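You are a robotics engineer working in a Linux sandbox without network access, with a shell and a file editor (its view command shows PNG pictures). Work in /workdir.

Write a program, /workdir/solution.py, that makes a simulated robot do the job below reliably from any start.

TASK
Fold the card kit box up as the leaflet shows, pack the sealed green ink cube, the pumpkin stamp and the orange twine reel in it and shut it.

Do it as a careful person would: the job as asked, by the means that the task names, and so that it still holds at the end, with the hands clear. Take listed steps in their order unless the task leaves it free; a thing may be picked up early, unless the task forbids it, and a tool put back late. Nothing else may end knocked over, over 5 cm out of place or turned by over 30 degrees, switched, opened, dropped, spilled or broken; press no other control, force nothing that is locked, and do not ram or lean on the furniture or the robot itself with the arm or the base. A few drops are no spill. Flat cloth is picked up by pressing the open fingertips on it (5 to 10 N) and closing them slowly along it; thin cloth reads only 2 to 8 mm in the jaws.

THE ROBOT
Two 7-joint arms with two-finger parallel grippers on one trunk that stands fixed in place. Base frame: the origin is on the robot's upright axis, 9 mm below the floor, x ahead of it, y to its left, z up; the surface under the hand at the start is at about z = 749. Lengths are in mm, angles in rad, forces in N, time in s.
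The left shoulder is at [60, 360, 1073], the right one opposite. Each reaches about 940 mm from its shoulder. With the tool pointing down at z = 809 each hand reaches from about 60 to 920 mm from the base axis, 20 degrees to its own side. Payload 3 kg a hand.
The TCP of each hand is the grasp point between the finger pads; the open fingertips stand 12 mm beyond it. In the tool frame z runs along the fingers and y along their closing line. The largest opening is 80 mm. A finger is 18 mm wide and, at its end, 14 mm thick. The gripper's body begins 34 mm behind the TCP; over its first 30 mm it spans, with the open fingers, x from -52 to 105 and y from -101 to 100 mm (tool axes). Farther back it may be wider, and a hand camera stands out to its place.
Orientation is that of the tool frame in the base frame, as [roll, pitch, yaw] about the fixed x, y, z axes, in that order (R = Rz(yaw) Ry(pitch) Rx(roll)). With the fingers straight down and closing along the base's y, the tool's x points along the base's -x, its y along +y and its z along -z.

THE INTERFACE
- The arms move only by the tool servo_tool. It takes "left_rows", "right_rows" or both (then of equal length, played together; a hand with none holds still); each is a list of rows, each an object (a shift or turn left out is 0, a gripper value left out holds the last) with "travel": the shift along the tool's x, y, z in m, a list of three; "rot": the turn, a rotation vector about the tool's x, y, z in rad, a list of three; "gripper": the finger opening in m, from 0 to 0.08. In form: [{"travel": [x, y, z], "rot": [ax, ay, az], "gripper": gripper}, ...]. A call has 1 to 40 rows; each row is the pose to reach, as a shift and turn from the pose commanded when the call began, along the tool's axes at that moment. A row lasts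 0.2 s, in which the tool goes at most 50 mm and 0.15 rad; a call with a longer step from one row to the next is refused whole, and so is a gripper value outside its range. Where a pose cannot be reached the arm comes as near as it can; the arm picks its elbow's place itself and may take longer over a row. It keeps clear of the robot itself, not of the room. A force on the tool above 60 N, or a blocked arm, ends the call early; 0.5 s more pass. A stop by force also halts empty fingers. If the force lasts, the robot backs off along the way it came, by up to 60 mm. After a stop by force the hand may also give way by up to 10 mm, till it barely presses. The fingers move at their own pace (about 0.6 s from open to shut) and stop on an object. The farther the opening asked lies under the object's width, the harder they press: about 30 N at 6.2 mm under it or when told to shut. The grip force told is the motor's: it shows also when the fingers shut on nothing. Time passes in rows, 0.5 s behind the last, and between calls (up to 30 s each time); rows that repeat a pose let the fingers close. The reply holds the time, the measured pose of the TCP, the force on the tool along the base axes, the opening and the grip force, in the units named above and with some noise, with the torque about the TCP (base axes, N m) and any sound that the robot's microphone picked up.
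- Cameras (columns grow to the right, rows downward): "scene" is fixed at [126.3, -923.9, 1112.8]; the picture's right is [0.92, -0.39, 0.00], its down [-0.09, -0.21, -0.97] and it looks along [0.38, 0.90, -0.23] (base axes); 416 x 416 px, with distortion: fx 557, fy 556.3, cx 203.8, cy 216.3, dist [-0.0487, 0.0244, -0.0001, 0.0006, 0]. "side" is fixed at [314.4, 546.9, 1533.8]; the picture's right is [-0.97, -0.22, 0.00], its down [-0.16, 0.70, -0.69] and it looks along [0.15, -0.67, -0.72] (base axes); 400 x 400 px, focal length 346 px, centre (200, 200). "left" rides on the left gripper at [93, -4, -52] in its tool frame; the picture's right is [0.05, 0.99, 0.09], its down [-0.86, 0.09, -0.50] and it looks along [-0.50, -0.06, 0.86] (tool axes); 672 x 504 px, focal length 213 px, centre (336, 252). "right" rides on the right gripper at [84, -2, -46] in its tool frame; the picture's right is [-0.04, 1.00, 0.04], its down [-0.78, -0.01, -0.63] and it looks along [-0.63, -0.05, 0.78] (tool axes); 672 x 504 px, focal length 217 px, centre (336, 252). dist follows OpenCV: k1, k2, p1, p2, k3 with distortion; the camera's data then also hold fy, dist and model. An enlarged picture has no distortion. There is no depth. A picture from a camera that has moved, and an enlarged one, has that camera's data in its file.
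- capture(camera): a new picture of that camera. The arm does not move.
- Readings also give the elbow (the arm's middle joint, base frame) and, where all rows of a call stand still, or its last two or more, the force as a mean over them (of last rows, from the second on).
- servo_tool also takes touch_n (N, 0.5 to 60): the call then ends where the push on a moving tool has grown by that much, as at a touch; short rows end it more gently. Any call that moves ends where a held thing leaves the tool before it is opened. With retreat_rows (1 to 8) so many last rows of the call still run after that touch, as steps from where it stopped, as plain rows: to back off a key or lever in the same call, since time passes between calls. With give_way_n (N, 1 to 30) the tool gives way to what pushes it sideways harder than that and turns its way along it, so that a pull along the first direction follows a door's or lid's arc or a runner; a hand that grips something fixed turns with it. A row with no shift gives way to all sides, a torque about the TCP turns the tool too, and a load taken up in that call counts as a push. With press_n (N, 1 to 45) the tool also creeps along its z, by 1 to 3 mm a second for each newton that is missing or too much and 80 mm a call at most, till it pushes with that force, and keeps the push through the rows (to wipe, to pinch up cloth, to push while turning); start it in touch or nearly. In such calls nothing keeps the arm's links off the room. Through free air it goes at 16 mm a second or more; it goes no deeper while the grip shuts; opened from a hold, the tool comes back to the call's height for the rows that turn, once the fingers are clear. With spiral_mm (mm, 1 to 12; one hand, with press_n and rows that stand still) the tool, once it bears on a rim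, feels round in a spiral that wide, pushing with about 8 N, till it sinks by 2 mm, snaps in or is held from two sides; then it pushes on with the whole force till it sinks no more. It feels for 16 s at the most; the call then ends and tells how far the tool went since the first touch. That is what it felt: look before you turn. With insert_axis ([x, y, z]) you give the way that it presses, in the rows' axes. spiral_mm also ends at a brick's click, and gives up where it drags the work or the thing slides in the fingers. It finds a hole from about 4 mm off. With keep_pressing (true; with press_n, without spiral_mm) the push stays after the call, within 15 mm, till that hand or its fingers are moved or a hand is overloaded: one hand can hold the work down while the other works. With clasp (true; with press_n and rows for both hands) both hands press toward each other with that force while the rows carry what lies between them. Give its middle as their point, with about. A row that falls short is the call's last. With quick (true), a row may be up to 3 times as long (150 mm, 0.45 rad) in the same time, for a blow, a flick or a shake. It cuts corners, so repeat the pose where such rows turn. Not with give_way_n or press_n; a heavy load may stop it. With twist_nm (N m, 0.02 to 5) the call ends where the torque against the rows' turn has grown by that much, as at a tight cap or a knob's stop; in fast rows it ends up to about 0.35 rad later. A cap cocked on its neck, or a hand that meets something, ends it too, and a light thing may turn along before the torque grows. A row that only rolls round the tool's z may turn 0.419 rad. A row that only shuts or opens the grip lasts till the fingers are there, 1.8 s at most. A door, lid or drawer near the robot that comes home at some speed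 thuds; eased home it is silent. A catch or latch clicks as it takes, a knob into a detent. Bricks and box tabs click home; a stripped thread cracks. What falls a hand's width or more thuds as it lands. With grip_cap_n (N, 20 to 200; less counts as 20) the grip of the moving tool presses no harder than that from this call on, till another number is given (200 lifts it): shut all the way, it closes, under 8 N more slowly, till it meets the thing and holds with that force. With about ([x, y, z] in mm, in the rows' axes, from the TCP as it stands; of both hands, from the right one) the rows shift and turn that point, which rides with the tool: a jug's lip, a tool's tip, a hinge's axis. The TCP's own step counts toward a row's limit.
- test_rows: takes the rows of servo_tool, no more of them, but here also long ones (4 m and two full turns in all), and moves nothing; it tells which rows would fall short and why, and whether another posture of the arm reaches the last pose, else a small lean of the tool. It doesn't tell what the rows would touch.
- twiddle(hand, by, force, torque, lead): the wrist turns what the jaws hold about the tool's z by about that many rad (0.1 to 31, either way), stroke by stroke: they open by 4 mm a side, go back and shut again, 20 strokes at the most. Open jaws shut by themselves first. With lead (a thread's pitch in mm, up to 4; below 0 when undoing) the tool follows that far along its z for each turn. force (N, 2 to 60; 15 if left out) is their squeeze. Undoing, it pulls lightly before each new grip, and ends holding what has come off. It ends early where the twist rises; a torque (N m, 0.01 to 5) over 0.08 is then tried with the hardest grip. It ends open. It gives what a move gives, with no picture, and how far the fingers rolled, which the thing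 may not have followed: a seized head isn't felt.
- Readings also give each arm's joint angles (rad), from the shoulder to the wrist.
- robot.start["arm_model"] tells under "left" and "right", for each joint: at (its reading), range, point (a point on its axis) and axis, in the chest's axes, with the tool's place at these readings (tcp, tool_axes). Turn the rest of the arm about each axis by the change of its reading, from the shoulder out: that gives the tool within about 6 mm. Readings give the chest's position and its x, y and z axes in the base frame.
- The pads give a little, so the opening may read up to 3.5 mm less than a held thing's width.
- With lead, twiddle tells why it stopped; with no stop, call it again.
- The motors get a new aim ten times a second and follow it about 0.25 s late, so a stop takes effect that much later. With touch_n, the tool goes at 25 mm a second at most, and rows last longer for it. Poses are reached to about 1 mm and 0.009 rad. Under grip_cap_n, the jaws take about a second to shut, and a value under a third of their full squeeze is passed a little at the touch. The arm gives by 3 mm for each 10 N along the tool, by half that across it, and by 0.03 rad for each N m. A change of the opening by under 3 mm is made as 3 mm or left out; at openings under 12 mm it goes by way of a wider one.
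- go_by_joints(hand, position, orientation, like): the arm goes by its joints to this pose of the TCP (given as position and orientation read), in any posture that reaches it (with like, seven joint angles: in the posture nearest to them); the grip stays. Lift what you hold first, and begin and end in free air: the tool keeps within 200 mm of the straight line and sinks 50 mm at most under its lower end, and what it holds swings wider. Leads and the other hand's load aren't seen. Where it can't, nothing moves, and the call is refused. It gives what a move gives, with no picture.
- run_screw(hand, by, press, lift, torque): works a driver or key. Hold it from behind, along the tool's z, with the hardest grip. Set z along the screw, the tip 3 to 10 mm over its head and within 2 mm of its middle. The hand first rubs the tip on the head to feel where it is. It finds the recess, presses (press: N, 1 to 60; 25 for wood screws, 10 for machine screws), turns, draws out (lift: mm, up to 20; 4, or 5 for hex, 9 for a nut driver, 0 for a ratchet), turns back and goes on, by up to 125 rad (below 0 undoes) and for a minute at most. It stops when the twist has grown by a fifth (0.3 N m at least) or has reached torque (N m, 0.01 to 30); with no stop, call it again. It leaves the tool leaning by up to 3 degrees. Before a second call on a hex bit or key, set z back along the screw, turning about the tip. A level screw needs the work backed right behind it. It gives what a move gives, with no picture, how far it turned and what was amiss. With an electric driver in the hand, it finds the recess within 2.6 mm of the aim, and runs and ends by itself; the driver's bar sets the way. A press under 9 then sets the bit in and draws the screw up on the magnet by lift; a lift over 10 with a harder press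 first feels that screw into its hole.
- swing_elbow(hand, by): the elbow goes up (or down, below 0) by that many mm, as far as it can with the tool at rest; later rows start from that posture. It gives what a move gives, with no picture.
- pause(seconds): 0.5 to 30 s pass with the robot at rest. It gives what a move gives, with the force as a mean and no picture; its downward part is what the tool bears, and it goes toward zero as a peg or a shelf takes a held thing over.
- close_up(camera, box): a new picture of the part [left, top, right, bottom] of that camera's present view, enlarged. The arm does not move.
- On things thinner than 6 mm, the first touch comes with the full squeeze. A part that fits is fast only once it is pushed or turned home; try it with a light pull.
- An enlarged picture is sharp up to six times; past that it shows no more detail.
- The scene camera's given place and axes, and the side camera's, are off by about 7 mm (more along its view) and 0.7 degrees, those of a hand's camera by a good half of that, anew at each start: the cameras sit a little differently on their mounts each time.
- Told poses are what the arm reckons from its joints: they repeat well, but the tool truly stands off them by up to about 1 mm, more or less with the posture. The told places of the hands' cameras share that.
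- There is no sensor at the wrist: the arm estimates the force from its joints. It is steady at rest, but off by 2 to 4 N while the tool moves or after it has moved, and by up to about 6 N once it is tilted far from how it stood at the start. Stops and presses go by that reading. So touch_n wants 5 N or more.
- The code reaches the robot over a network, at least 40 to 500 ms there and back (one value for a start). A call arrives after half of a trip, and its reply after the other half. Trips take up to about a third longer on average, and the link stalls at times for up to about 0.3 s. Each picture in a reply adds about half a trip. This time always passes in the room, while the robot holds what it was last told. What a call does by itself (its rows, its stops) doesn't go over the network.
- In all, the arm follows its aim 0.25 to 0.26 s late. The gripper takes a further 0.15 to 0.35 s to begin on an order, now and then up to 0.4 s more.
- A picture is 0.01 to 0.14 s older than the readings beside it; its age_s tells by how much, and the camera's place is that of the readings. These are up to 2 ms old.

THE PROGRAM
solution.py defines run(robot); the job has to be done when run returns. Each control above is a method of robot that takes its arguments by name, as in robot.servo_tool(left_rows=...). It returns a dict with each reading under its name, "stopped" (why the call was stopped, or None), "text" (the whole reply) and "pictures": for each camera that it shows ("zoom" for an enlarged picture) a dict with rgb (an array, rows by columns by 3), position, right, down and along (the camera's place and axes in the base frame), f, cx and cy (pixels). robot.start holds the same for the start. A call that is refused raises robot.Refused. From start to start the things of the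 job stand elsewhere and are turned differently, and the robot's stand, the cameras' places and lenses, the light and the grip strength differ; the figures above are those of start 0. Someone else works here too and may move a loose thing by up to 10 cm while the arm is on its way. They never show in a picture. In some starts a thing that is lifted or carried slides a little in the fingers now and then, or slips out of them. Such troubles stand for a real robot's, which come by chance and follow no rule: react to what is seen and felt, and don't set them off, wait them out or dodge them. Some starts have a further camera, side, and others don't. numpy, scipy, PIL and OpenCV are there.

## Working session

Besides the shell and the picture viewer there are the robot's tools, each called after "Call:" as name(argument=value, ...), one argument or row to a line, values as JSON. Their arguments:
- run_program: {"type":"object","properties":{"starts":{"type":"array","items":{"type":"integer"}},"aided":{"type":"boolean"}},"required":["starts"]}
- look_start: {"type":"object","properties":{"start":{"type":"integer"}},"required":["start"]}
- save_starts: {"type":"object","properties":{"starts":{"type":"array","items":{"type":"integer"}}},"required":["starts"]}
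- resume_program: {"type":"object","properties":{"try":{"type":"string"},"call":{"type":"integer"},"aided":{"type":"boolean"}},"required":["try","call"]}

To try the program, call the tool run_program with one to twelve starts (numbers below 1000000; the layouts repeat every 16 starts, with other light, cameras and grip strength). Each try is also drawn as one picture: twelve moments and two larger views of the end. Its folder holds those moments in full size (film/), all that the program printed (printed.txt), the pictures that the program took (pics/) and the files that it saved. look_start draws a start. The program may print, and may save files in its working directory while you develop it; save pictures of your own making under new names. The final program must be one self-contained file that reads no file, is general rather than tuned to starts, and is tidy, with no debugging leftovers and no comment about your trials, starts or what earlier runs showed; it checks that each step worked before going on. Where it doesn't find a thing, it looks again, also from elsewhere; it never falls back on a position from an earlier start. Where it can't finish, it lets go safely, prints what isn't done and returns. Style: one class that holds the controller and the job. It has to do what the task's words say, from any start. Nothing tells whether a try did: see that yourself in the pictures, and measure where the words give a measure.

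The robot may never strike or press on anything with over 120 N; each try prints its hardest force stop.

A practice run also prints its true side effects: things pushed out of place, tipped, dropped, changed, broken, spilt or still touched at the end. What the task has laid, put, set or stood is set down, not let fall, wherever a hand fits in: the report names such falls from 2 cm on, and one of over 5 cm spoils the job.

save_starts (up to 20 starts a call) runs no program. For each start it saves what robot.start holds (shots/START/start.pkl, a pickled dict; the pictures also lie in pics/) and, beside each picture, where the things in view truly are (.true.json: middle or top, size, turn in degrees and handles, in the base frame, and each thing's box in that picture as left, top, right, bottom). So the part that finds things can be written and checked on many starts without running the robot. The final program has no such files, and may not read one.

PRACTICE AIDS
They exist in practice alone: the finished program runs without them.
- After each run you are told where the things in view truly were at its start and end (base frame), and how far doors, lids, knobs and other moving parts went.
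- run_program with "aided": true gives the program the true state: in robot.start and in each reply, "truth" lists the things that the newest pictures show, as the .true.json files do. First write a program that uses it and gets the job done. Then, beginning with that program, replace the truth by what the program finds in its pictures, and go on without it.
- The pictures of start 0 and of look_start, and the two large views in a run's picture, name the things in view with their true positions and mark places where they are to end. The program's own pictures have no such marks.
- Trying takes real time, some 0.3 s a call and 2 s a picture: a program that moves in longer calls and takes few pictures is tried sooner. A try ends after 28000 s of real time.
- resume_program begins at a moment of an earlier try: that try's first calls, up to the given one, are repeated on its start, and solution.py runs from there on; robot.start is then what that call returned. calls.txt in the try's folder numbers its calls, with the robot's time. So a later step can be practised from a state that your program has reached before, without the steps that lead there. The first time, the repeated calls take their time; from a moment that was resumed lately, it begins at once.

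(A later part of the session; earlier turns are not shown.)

```bash
cd /workdir && cat src/harness.py; cat mk; cat tmp/l tmp/c tmp/s
```

```text
# ---- development harness
import sys,json,pickle,base64,traceback,time
np.set_printoptions(precision=1,suppress=True,linewidth=250)
SH={'right side':'Rs','left side':'Ls','right front ear':'Rfe','left front ear':'Lfe','right back ear':'Rbe','left back ear':'Lbe','front wall':'fw','wall top':'wt','inner wall':'iw','back wall':'bw','lid':'lid','right lid wing':'Rw','left lid wing':'Lw','lid flap':'fl'}
MINE={k:k.replace('right','far').replace('left','near').replace('lid ','') for k in SH}
class Done(BaseException): pass
class Proxy:
    def __init__(s,r): s.r=r; s.start=r.start; s.Refused=r.Refused; s.n=0; s.T={}; s.last={}; s.f=open('log.txt','w'); s.st={}; s.el=0; s.see(r.start)
    def see(s,r):
        for t in r.get('truth') or []: s.T[t['name']]=t
        s.fresh={t['name'] for t in r.get('truth') or []}
    def out(s,o): s.f.write(' '.join(o.replace('[ ','[').split()).replace(' ]',']')+'\n'); s.f.flush()
    def ang(s):
        o=[]
        for k,n in SH.items():
            t=s.T.get('card kit box '+k)
            if t and abs(t['now']-s.last.get(n,0))>1.5: o.append(f"{n}={t['now']:.0f}"); s.last[n]=t['now']
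        for k in('card kit box','sealed green ink cube','pumpkin stamp','orange twine reel','kit goods tray','kit box leaflet'):
            t=s.T.get(k)
            if t:
                b=np.r_[t['centre'],t['yaw'],t['tilt']]
                if abs(b-s.last.get(k,0)).max()>1.5: o.append(k.split()[-1]+str(b.astype(int))); s.last[k]=b
        return '| '+' '.join(o)
    def __getattr__(s,name):
        def call(**k):
            st=[f for f in traceback.extract_stack()[:-1] if hasattr(KitBoxJob,f.name) and f.name not in('go','move','play','run','attempt','snap')]
            tag=f'{st[-1].name}:{st[-1].lineno}' if st else '-'
            try: r=getattr(s.r,name)(**k)
            except s.Refused as e: s.out(f'! refused {tag} {e}'); raise
            s.n+=1; s.see(r); j=s.job
            if name=='capture':
                s.st[s.n]=dict(state={a:b for a,b in j.state.items() if a.startswith(('left_','right_'))},job=j.dump(),T=dict(s.T),tag=tag,cam=k['camera'],pos=list(r['pictures'][k['camera']]['position'])); return r
            old=j.state; j.state=r; o=f'{s.n} {tag}'
            for h in END:
                if h+'_rows' in k or k.get('hand')==h: o+=f" {h[0]}{j.pose(h,1)[0]} F{np.round(j.force(h)).astype(int)} g{j.gap(h)} w{r[h+'_joint angles'][4]:.1f}"
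                elif np.linalg.norm(j.force(h))>8: o+=f" H{np.linalg.norm(j.force(h)):.0f}"
            j.state=old; s.el=max(s.el,r['left_elbow'][1])
            s.out(o+' '+s.ang())
            for l in r['text'].split('\n'):
                if not l.startswith(('stops so','t:','left_','right_','chest','left joints','right joints','truth')) and 'was asked' not in l: s.out('! '+l[:170])
            return r
        return call
class Dev(KitBoxJob):
    def dump(s): return base64.b64encode(pickle.dumps({k:v for k,v in s.__dict__.items() if k not in('robot','state','saved')})).decode()
    def check(s,tag):
        T=s.robot.T; t=T.get('card kit box'); o=f'~ {tag} q{s.q:.2f}'
        o+=f" err{vec(*s.origin[:2],s.yaw)-(*t['centre'][:2],t['yaw'])}"+'?'*('card kit box' not in s.robot.fresh) if t else f' at{s.origin} {s.yaw:.1f}'
        for k,n in SH.items():
            t=T.get('card kit box '+k); a=s.folds[MINE[k]]
            if t and abs(a-t['now'])>5: o+=f" {n}={a:.0f}/{t['now']:.0f}"+'?'*(t['name'] not in s.robot.fresh)
            elif not t and a and MINE[k] not in s.locked: o+=f' {n}={a:.0f}'
        s.robot.out(o)
    def fit(s,*a,**k): r=super().fit(*a,**k); s.q=r[1]; return r
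    def locate(s,*a,**k):
        try: super().locate(*a,**k)
        finally: s.check('locate')
    def calibrate(s,v): q=super().calibrate(v); s.check(f'calib z{s.origin[2]:.1f} {s.mount[LEFT]} {s.mount[RIGHT]}'); return q
    def plan_pushes(s,g): p=super().plan_pushes(g); s.robot.out(f'~ plan {g} {[(a[0],a[1],a[4],int(b)) for a,b in p]}'); return p
    def search_goods(s,v):
        g=super().search_goods(v)
        for n,x in g.items():
            t=[t for k,t in s.robot.T.items() if k.endswith(n)]
            s.robot.out(f"~ {n} {x-np.r_[t[0]['centre'][:2],t[0]['yaw'],t[0]['size'][:2],t[0]['foot_top_z'][1]-s.origin[2]] if t else x}")
        return g
    def steps(s): return super().steps()[FIRST:]
    def attempt(s,pn,step,*a):
        i=[x[2:] for x in KitBoxJob.steps(s)].index((step,*a)); s.saved[i]=(s.robot.n,s.dump(),dict(s.robot.T))
        s.robot.out(f"# {i} {step.__name__}{a} call {s.robot.n} t{s.state['t']:.0f} elbow{s.robot.el:.0f}"); s.robot.el=0
        if i>LAST: raise Done
        s.fails=0; return super().attempt(pn,step,*a)
def run(robot):
    global print
    p=Proxy(robot); p.job=j=Dev(p); j.saved={}; real=print
    def print(x):
        p.out('! '+x); real(x); j.fails+=1
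        if j.fails>FAILS:
            for c in('scene','left','right'): p.capture(camera=c)
            raise Done
    if RESUME: p.n=RESUME[0]; j.__dict__.update(pickle.loads(base64.b64decode(RESUME[1]))); p.T={**RESUME[2],**p.T}
    try: j.run()
    except Done: pass
    finally: p.out(f"# end t{j.state['t']:.0f} elbow{p.el:.0f}"); json.dump(dict(steps=j.saved,pics=p.st),open('states.json','w'))
#!/usr/bin/env python3
"""mk final | mk [last=N] [fails=N] [from=RUN_startS:STEP]"""
import sys,glob,json,subprocess
a=dict(x.partition('=')[::2] for x in sys.argv[1:])
s=''.join(open(f).read() for f in sorted(glob.glob('/workdir/src/[0-8]*.py')))
if 'final' not in a:
    res,first=None,0
    if 'from' in a:
        r,first=a['from'].split(':'); res=json.load(open(f'/workdir/runs/{r}/states.json'))['steps'][first]; print('resume',r,'call',res[0])
    s+=open('/workdir/src/harness.py').read()+f"FIRST,LAST,FAILS={first},{a.get('last',99)},{a.get('fails',1)}\nRESUME={res!r}\n"
open('/workdir/solution.py','w').write(s); compile(s,'s','exec')
subprocess.run('python3 /workdir/tmp/dry.py 2>&1 | tail -14',shell=True)
#!/bin/bash
# tmp/l RUN [pattern]
for d in /workdir/runs/$1*; do echo "== ${d##*/}"; grep -E "${2:-^[#~!]}" $d/log.txt | cut -c1-${W:-200}; done
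#!/bin/bash
# tmp/c RUN START pattern before [max]
echo "== $2"; grep -m ${5:-9} -B $4 -E "$3" /workdir/runs/$1_start$2/log.txt | sed -E 's/ (cube|stamp|reel)\[[^]]*\]//g; s/\(the readings.*//; s/the force on the tool passed its limit//' | cut -c1-${W:-150}
#!/bin/bash
# tmp/s RUN START from_regex n : n lines from first match
echo "== $2"; grep -m1 -A $4 -E "$3" /workdir/runs/$1_start$2/log.txt | sed -E 's/ (cube|stamp|reel)\[[^]]*\]//g; s/\(the readings.*//; s/the force on the tool passed its limit//; s/ w-?[0-9]\.[0-9]//g; s/^([0-9]+ [a-z]{3,6})[a-z_]*:[0-9]+/\1/; s/([0-9])\.[0-9]?([] ])/\1\2/g' | cut -c1-${W:-130}
```

```bash
cd /workdir && tmp/s 074 16 '^# 5' 60
```

```text
== 16
# 5 fold_front() call 161 t278 elbow542
162 stradd l[62 26 84] F[-1 0 -1] g79 |
163 press l[62 25 30] F[0 0 -1] g79 |
164 press l[62 26 20] F[8 0 22] g78 |
165 press l[62 26 19] F[4 1 32] g78 |
166 travel H31 r[-25 -134 104] F[-1 0 0] g80 |
167 pry H32 r[-25 -135 74] F[0 1 -2] g60 |
168 pry H32 r[-25 -135 22] F[0 0 0] g60 |
169 feel H32 r[-25 -135 15] F[1 -1 7] g60 |
170 pry H32 r[-25 -133 15] F[0 0 3] g60 |
171 pry H32 r[-25 -127 15] F[-2 -10 1] g61 |
172 pry H32 r[-25 -126 15] F[-2 -13 2] g62 |
173 pry H32 r[-25 -113 46] F[-5 -13 6] g62 | wt=15 iw=30
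174 pry H33 r[-25 -131 35] F[-1 1 0] g60 | wt=0 iw=10
175 pry H32 r[-25 -133 20] F[1 2 1] g60 |
176 crease H32 r[-24 -132 19] F[1 0 0] g60 |
177 crease H32 r[-24 -120 44] F[0 -4 2] g10 | fw=6 wt=11 iw=58
178 crease H32 r[-24 -124 42] F[-3 -8 0] g2 | iw=55
179 crease H32 r[-25 -74 85] F[-1 -4 2] g2 | Rs=55 Ls=54 Rfe=88 Lfe=88 fw=88 wt=-1 iw=-8
180 crease H32 r[-25 -81 83] F[0 0 -2] g39 | Rfe=70 Lfe=70 fw=60 wt=3 iw=12
181 crease H30 r[-25 -111 117] F[1 -1 -2] g79 | Rfe=60 Lfe=60 fw=46
182 pull l[51 27 18] F[2 1 31] g56 | Rs=88 Rfe=83 fw=39
~ locate q1.00 err[0 -0 -0] wt=19/3 iw=0/12
184 roll H31 r[-82 -141 48] F[1 0 1] g79 | iw=14 box[520 141 750 0 0]
185 roll H31 r[-84 -71 51] F[1 -3 0] g80 | Rfe=89 Lfe=85 fw=82 wt=4 iw=16
186 roll H32 r[-48 -62 54] F[-6 -7 0] g80 | Rs=90 Ls=91 Lfe=90 fw=91 wt=7 iw=22
187 roll H32 r[-40 -25 44] F[-4 -4 6] g80 | wt=58 iw=52
188 releas l[50 27 26] F[0 2 -3] g56 |
189 releas l[57 37 75] F[-1 -1 -1] g56 | Rs=87 wt=60 box[522 142 750 1 0]
190 hold l[-0 163 81] F[-1 3 -1] g60 |
191 press l[ 0 163 24] F[-2 1 -2] g60 |
192 press l[ 0 162 16] F[-1 2 20] g60 |
193 lock H21 r[ 3 -73 53] F[0 3 2] g80 | fw=85 wt=66
194 lock H21 r[ 2 -53 47] F[-1 -2 4] g32 | Rs=85 Rfe=92 Lfe=92 fw=88
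195 lock H21 r[ 3 -54 22] F[1 1 3] g28 | Rfe=89 Lfe=89 wt=63 iw=88
196 releas l[-0 162 16] F[-2 2 0] g60 | wt=60 iw=90
! stopped in row 1 (right hand): the held thing left the tool; the commanded pose is now the measured one
197 releas r[ 1 -54 21] F[-1 0 0] g28 |
198 releas l[-0 162 23] F[-4 0 -2] g60 |
199 releas l[-2 163 87] F[0 1 -2] g60 | Ls=86
200 lock r[ 1 -62 22] F[0 0 0] g28 |
201 lock r[ 1 -62 22] F[1 0 -1] g9 | Rs=87 fw=90 wt=62 iw=117 box[522 150 755 0 0]
202 lock r[ 1 -62 16] F[-6 -9 24] g9 | box[522 150 750 0 0]
203 lock r[ 0 -62 16] F[-1 0 1] g9 |
204 lock r[ 1 -62 22] F[0 -1 -2] g28 | Rs=85 fw=88 wt=49 iw=98 box[522 141 754 0 1]
205 lock r[ 1 -62 21] F[0 -1 -2] g10 | fw=91 wt=54 iw=123 box[522 149 756 0 1]
206 lock r[ 1 -62 14] F[-4 -5 19] g9 | Rs=87 wt=58 iw=120 box[522 150 750 0 0]
207 lock r[ 0 -61 14] F[0 0 1] g9 |
208 lock r[ 1 -62 22] F[0 1 -2] g28 | Rs=85 fw=88 wt=48 iw=99 box[522 141 756 0 1]
209 lock r[ 1 -63 22] F[0 1 -3] g12 | fw=91 iw=123 box[522 147 757 0 1]
210 lock r[ 1 -62 14] F[-5 -8 21] g10 | Rs=87 wt=56 iw=120 box[522 149 750 0 0]
211 lock r[ 0 -62 14] F[0 0 0] g10 |
212 lock r[ 0 -62 15] F[-1 1 1] g40 | Rs=80 Ls=80 Rfe=84 Lfe=84 fw=70 wt=32 iw=75 box[521 143 750 0 0]
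213 lock r[ 1 -62 82] F[-1 0 -2] g40 | Rs=70 Ls=70 Rfe=74 Lfe=74 fw=55 iw=65 box[522 150 790 0 10]
! fold_front: the tabs did not click into their slots
214 releas r[ 1 -62 89] F[-1 1 -2] g40 | box[522 156 750 0 0]
215 releas l[-2 154 94] F[0 2 0] g60 |
216 let l[-1 154 109] F[-3 1 -2] g60 r[ 1 -63 110] F[0 0 -1] g40 |
217 stand l[ 0 234 162] F[-2 0 0] g80 r[-0 -75 132] F[0 -1 -2] g80 |
~ locate q0.72 err[0 -2 -0] Rfe=80/73 Lfe=64/73 fw=110/54 wt=20/32 iw=2/64
220 stradd l[62 27 85] F[-1 1 -2] g80 |
```

```bash
cd /workdir && tmp/s 073 23 '^# 5' 45; tmp/s 074 26 '^# 13' 70
```

```text
== 23
# 5 fold_front() call 166 t290 elbow539
167 play r[ 0 -41 82] F[0 -1 0] g59 |
168 play r[-0 -41 25] F[2 0 0] g59 |
169 play r[-0 -41 15] F[-1 -1 18] g59 |
170 play r[-0 -41 15] F[1 1 24] g59 |
171 play l[68 26 33] F[-1 3 0] g79 H23 |
172 play l[38 26 31] F[0 1 1] g80 H25 | Rs=91
173 play l[38 26 30] F[2 1 1] g80 H24 |
174 play l[38 26 20] F[10 0 28] g79 H24 |
175 play l[38 26 19] F[5 2 34] g79 H24 |
176 play H32 r[-0 -40 25] F[0 -2 -2] g59 |
177 play H32 r[-0 -91 102] F[0 0 -2] g59 |
178 travel H33 r[-25 -134 104] F[1 1 -1] g59 |
179 play H32 r[-25 -135 74] F[1 -1 0] g59 |
180 play H33 r[-24 -135 22] F[-1 -2 1] g59 | box[517 137 734 2 0]
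181 play H33 r[-25 -134 14] F[-2 -2 7] g59 |
182 play H33 r[-25 -131 15] F[1 -2 -1] g59 |
183 play H33 r[-25 -127 15] F[-2 -14 3] g60 |
184 play H33 r[-25 -127 21] F[-3 -8 -2] g60 | wt=4 iw=3
185 play H33 r[-25 -130 23] F[0 -1 -3] g59 | wt=1 iw=1
186 play H34 r[-24 -130 15] F[0 2 0] g59 |
187 play H33 r[-25 -127 14] F[-2 -11 3] g60 |
188 play H33 r[-24 -114 45] F[-2 -11 4] g60 | wt=30 iw=16
189 play H34 r[-25 -133 19] F[1 0 1] g59 | wt=11 iw=3
190 play H33 r[-25 -131 19] F[1 -2 1] g59 |
191 play H33 r[-24 -120 43] F[0 0 0] g9 | fw=2 wt=58 iw=10
192 play H33 r[-25 -122 42] F[0 -4 0] g2 |
193 play H33 r[-27 -67 85] F[-5 -7 3] g6 | Rs=85 Ls=54 Rfe=88 Lfe=83 fw=78 wt=23 iw=-2 box[514 139 734 3 0]
194 play H33 r[-25 -76 84] F[1 0 -1] g39 | Rfe=83 Lfe=63 fw=52 wt=32 iw=4
195 play H33 r[-25 -107 118] F[1 0 -1] g80 | Rfe=79 Lfe=61 fw=39
~ locate q0.99 err[-0 -0 -0]
197 play H33 r[-82 -139 54] F[0 0 -1] g80 |
198 play H33 r[-85 -70 52] F[-1 -2 -1] g80 | Rfe=86 Lfe=84 fw=72 wt=42
199 play H33 r[-49 -61 54] F[-4 -4 0] g80 | Ls=90 Rfe=88 Lfe=89 fw=81 wt=44 iw=6
200 play H33 r[-40 -25 45] F[-3 -6 8] g80 | Rs=88 Ls=92 Rfe=97 fw=91 wt=84 iw=16
201 play l[41 26 26] F[-1 1 0] g79 | wt=86
202 play l[40 155 117] F[-4 2 0] g79 |
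203 play r[ 1 -71 53] F[-1 1 3] g80 | Ls=90 Rfe=93 wt=94 iw=13 box[518 142 734 4 0]
204 play r[ 2 -54 37] F[0 -3 7] g36 | Rfe=90 wt=98 iw=23 box[520 135 734 3 0]
205 play r[ 2 -61 31] F[1 2 4] g27 | iw=47
! stopped in row 4 (right hand): the held thing left the tool; the commanded pose is now the measured one
206 play l[39 155 117] F[-4 2 0] g79 |
207 play r[ 1 -62 23] F[0 2 6] g27 | iw=56
208 play r[ 3 -63 23] F[0 0 6] g9 | Ls=88 wt=70 iw=110 box[521 140 734 3 0]
209 play r[ 3 -62 17] F[-5 -6 31] g9 | wt=81 iw=100
! heard: click, click
== 26
# 13 shut() call 426 t811 elbow562
427 hold r[-0 -75 85] F[-1 1 2] g69 |
428 press r[ 0 -75 62] F[-1 2 2] g69 |
429 press r[ 0 -75 52] F[0 1 19] g69 |
430 press r[ 0 -76 52] F[0 2 24] g69 | box[521 127 749 0 1]
431 lower l[115 235 89] F[0 0 0] g34 H25 |
432 lower l[118 113 89] F[1 -1 0] g0 H24 | lid=26
433 lower l[118 0 94] F[4 -1 0] g0 H25 | Rbe=90 lid=36
434 releas r[ 0 -76 59] F[-2 1 1] g69 | box[521 125 747 -1 0]
435 releas r[-149 -139 96] F[2 -1 -1] g19 | bw=91
~ locate q1.00 err[-2 0 -0] Lw=30/10?
438 lower l[118 1 94] F[1 -2 2] g0 r[-112 6 103] F[-2 -1 1] g19 | Lbe=90 lid=34 box[521 119 747 -4 0]
439 lower l[105 2 94] F[12 -3 0] g0 r[-97 6 101] F[-10 0 0] g19 | lid=32 Rw=77 Lw=14 box[530 111 748 -10 0]
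440 lower l[94 -3 87] F[17 -5 -2] g0 r[-86 8 102] F[-15 3 2] g19 | lid=39 Rw=91 Lw=66 box[515 135 761 -19 8]
441 lower l[94 -11 74] F[12 -3 6] g0 r[-85 -1 86] F[-12 4 6] g18 | lid=45 Lw=68 box[518 125 756 -18 6]
442 lower l[95 -15 69] F[10 -1 16] g0 r[-87 -5 76] F[-15 5 7] g18 | Ls=88 Rbe=94 Lbe=95 Rw=94 Lw=63 box[524 119 752 -18 3]
443 lower l[92 -3 87] F[9 -3 -3] g0 r[-83 7 102] F[-11 2 2] g19 | Ls=90 Rbe=90 wt=81 lid=40 Rw=86 Lw=80 box[517 145 767 -19 11]
444 lower l[121 1 93] F[2 -2 1] g0 r[-119 5 102] F[-1 0 0] g19 | Lbe=89 bw=84 lid=37 Rw=52 Lw=38 box[521 108 747 -15 0]
445 lower r[-150 -139 97] F[0 -1 0] g19 | box[521 105 747 -17 0]
446 lower l[79 239 159] F[1 1 0] g0 | bw=49 lid=23
! shut: a wing came down on a wall
447 releas r[-149 -139 104] F[0 1 1] g19 |
448 let l[79 239 159] F[1 2 0] g17 |
449 releas l[79 240 167] F[1 0 0] g17 | Lbe=87
450 let l[79 240 168] F[3 0 0] g17 r[-149 -139 110] F[1 2 0] g19 |
451 stand l[ 0 236 162] F[0 0 0] g80 r[-0 -75 131] F[-2 0 1] g79 | Rbe=88
452 travel l[ 0 235 162] F[0 -1 -1] g80 |
~ locate q0.99 err[0 -0 0]
455 carry r[-0 -62 34] F[-2 0 0] g41 |
456 carry r[-0 -62 33] F[-1 0 0] g9 | iw=99
457 carry r[-0 -63 33] F[0 1 0] g9 | box[523 131 748 0 0]
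458 carry r[-0 -63 33] F[0 1 0] g39 |
459 carry r[-0 -63 81] F[0 0 1] g39 |
460 stand l[ 0 234 161] F[1 -2 1] g80 r[ 0 -76 131] F[-1 0 0] g79 |
~ locate q0.99 err[0 -1 0]
463 hold r[-0 -75 84] F[-1 1 2] g69 |
464 press r[ 0 -75 62] F[-1 1 0] g69 |
465 press r[-0 -76 52] F[1 2 16] g69 |
466 press r[-0 -76 51] F[0 1 25] g69 |
467 lower l[115 235 90] F[0 0 0] g35 H26 |
468 lower l[117 112 90] F[0 0 0] g0 H24 | lid=30
469 lower l[117 0 94] F[1 -2 0] g0 H24 | Rbe=90 lid=37
470 releas r[-1 -76 60] F[0 1 0] g69 |
471 releas r[-149 -141 97] F[1 -1 -1] g19 | bw=90
~ locate q1.00 err[-1 0 -0]
474 lower l[116 0 94] F[2 -2 0] g0 r[-113 5 103] F[-1 0 0] g19 | Lbe=89 iw=97 box[522 126 747 -3 0]
475 lower l[102 1 94] F[4 -1 1] g0 r[-95 5 103] F[-4 -1 0] g19 | Rw=63 Lw=66 box[518 128 751 -9 2]
476 lower l[89 -4 88] F[8 -2 2] g0 r[-83 5 102] F[-7 2 1] g19 | lid=40 Rw=90 Lw=92 box[515 130 752 -11 3]
477 lower l[89 -3 87] F[12 -4 2] g0 r[-82 6 102] F[-12 1 2] g19 |
478 lower l[89 -11 72] F[11 -1 2] g0 r[-83 -4 84] F[-12 1 2] g19 | lid=52 box[518 134 753 -12 4]
479 lower l[89 -14 62] F[14 -1 2] g0 r[-83 -8 74] F[-12 0 4] g19 | lid=59 Lw=88 box[518 136 754 -12 5]
480 lower l[90 -15 54] F[11 0 7] g0 r[-83 -11 64] F[-12 0 5] g19 | Ls=88 lid=62 Rw=94 Lw=86 box[522 135 752 -12 4]
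481 lower l[113 -15 58] F[1 -2 0] g0 r[-110 -13 62] F[0 1 1] g19 | Rw=86 box[525 134 747 -9 0]
482 lower l[113 -16 54] F[-1 0 4] g0 | lid=66
483 lower l[113 84 94] F[1 -1 0] g0 r[-109 -130 108] F[0 0 0] g19 | bw=85 lid=55 Rw=84 Lw=84 box[524 138 747 -7 0]
484 stand l[ 0 234 162] F[0 -2 -1] g80 r[ 0 -76 132] F[1 0 1] g80 |
485 travel l[ 0 234 162] F[1 -3 1] g80 |
~ locate q1.00 err[0 -1 -0] Lbe=84/90?
! shut: the lid sprang open again
# end t928 elbow562
```

```bash
cd /workdir && tmp/s 074 26 '^# 8' 75 | grep -vE 'press|releas'
```

```text
== 26
# 8 fold_lid_rims() call 312 t603 elbow573
313 fold r[ 0 132 88] F[1 0 1] g59 | bw=11
317 fold l[-0 280 18] F[1 -2 -1] g54 H38 |
318 fold l[-0 221 17] F[-2 1 12] g49 H37 | fl=171
319 fold l[-1 271 80] F[3 -1 0] g49 H37 | fl=93
320 pry l[75 208 74] F[2 -2 0] g73 H37 |
321 pry l[74 205 21] F[1 -1 0] g73 H37 |
322 feel l[74 205 15] F[-3 1 9] g73 H37 |
323 pry l[72 205 16] F[5 0 4] g74 H37 |
324 pry l[68 205 15] F[16 0 4] g75 H37 |
325 pry l[67 206 15] F[19 -1 5] g75 H38 |
326 pry l[53 204 31] F[-1 -1 0] g73 H39 | Rw=7
327 pry l[71 204 34] F[1 -1 1] g73 H38 |
328 pry l[75 204 22] F[-1 -1 1] g73 H39 |
329 feel l[75 205 15] F[-1 -2 8] g73 H38 |
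330 pry l[73 204 16] F[6 -1 4] g74 H38 |
331 pry l[66 205 15] F[9 -1 5] g74 H39 |
332 pry l[64 204 15] F[19 0 4] g75 H39 | Rw=10
333 pry l[64 205 15] F[21 2 3] g76 H40 |
334 pry l[52 205 34] F[9 -3 5] g74 H39 | Rw=53
335 pry l[71 204 34] F[1 -1 2] g73 H39 | Rw=24
336 pry l[72 204 19] F[1 -2 0] g73 H40 |
337 fold l[32 207 35] F[8 -1 1] g74 H39 | Rw=97
338 fold l[64 207 83] F[2 0 0] g73 H39 | Rw=49
339 pry l[-75 207 73] F[0 -2 0] g73 H39 |
340 pry l[-75 205 22] F[2 0 2] g73 H39 |
341 feel l[-76 204 15] F[-1 0 13] g73 H39 |
342 pry l[-73 204 15] F[-2 -1 7] g74 H39 |
343 pry l[-70 204 15] F[-17 2 10] g75 H39 |
344 pry l[-61 205 30] F[-16 6 3] g75 H37 | Lw=27
345 pry l[-72 204 34] F[3 -1 2] g73 H37 | Lw=8
346 pry l[-74 204 18] F[-1 -1 1] g73 H38 |
347 fold l[-38 207 34] F[-1 -1 1] g73 H37 | Lw=10
348 fold l[-66 206 84] F[2 -2 0] g73 H39 |
349 fold l[-1 241 111] F[0 -1 0] g73 H38 |
352 stand l[-0 151 160] F[0 -4 4] g79 r[ 0 -75 131] F[0 0 0] g79 |
~ locate q0.97 err[0 -0 -0] Lw=33/10 fl=87/93
# 9 raise_lid() call 354 t682 elbow625
355 hold r[ 0 -75 85] F[-1 0 1] g69 |
359 raise l[ 0 257 18] F[2 -1 2] g69 H34 |
360 raise l[ 0 229 64] F[1 -2 0] g69 H33 |
361 raise l[-0 56 78] F[0 8 3] g69 H34 | Rbe=100 Lbe=100 iw=96 bw=91 lid=39
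362 raise l[ 0 204 102] F[2 -1 0] g69 H33 | lid=18
364 stand l[ 0 233 162] F[0 -1 0] g79 r[-0 -76 132] F[0 -1 1] g79 |
~ locate q1.00 err[0 -0 0] Rbe=88/100? Lbe=89/100? bw=44/91? Lw=33/10 fl=87/93
# 10 pack('ink cube',) call 366 t707 elbow648
367 hover r[ 90 -203 178] F[0 1 0] g79 | Rbe=88 Lbe=87 bw=43
369 hover r[ 90 -203 177] F[0 0 0] g79 |
~ ink cube [-0 -1 -89 -0 -0 -1]
~ stamp [ 0 -1 180 0 -0 -1]
~ twine reel [ 1 0 167 1 1 -0]
371 hover r[ -1 -217 67] F[-1 1 1] g79 |
373 pick r[ 1 -216 50] F[2 1 0] g59 |
374 pick r[ 1 -216 25] F[1 0 2] g49 |
375 pick r[ 1 -216 26] F[1 0 2] g31 |
376 pack r[ 1 -216 72] F[0 0 -1] g31 |
377 hover r[-0 29 70] F[0 1 0] g31 |
~ locate q0.99 err[0 -1 0] Lw=32/10? fl=87/93
380 pack r[0 29 37] F[1 0 0] g31 |
381 pack r[0 29 24] F[1 0 0] g31 |
382 pack r[0 29 24] F[1 0 0] g43 |
383 pack r[0 14 84] F[0 1 0] g43 |
384 stand l[ 0 235 162] F[1 0 2] g79 r[-0 -75 132] F[-1 0 1] g79 |
~ locate q1.00 err[0 -0 0] Lw=31/10 fl=88/93
# 11 pack('stamp',) call 386 t739 elbow562
387 hover r[ 89 -203 177] F[1 1 2] g79 |
389 hover r[ 89 -203 177] F[0 0 0] g79 |
```

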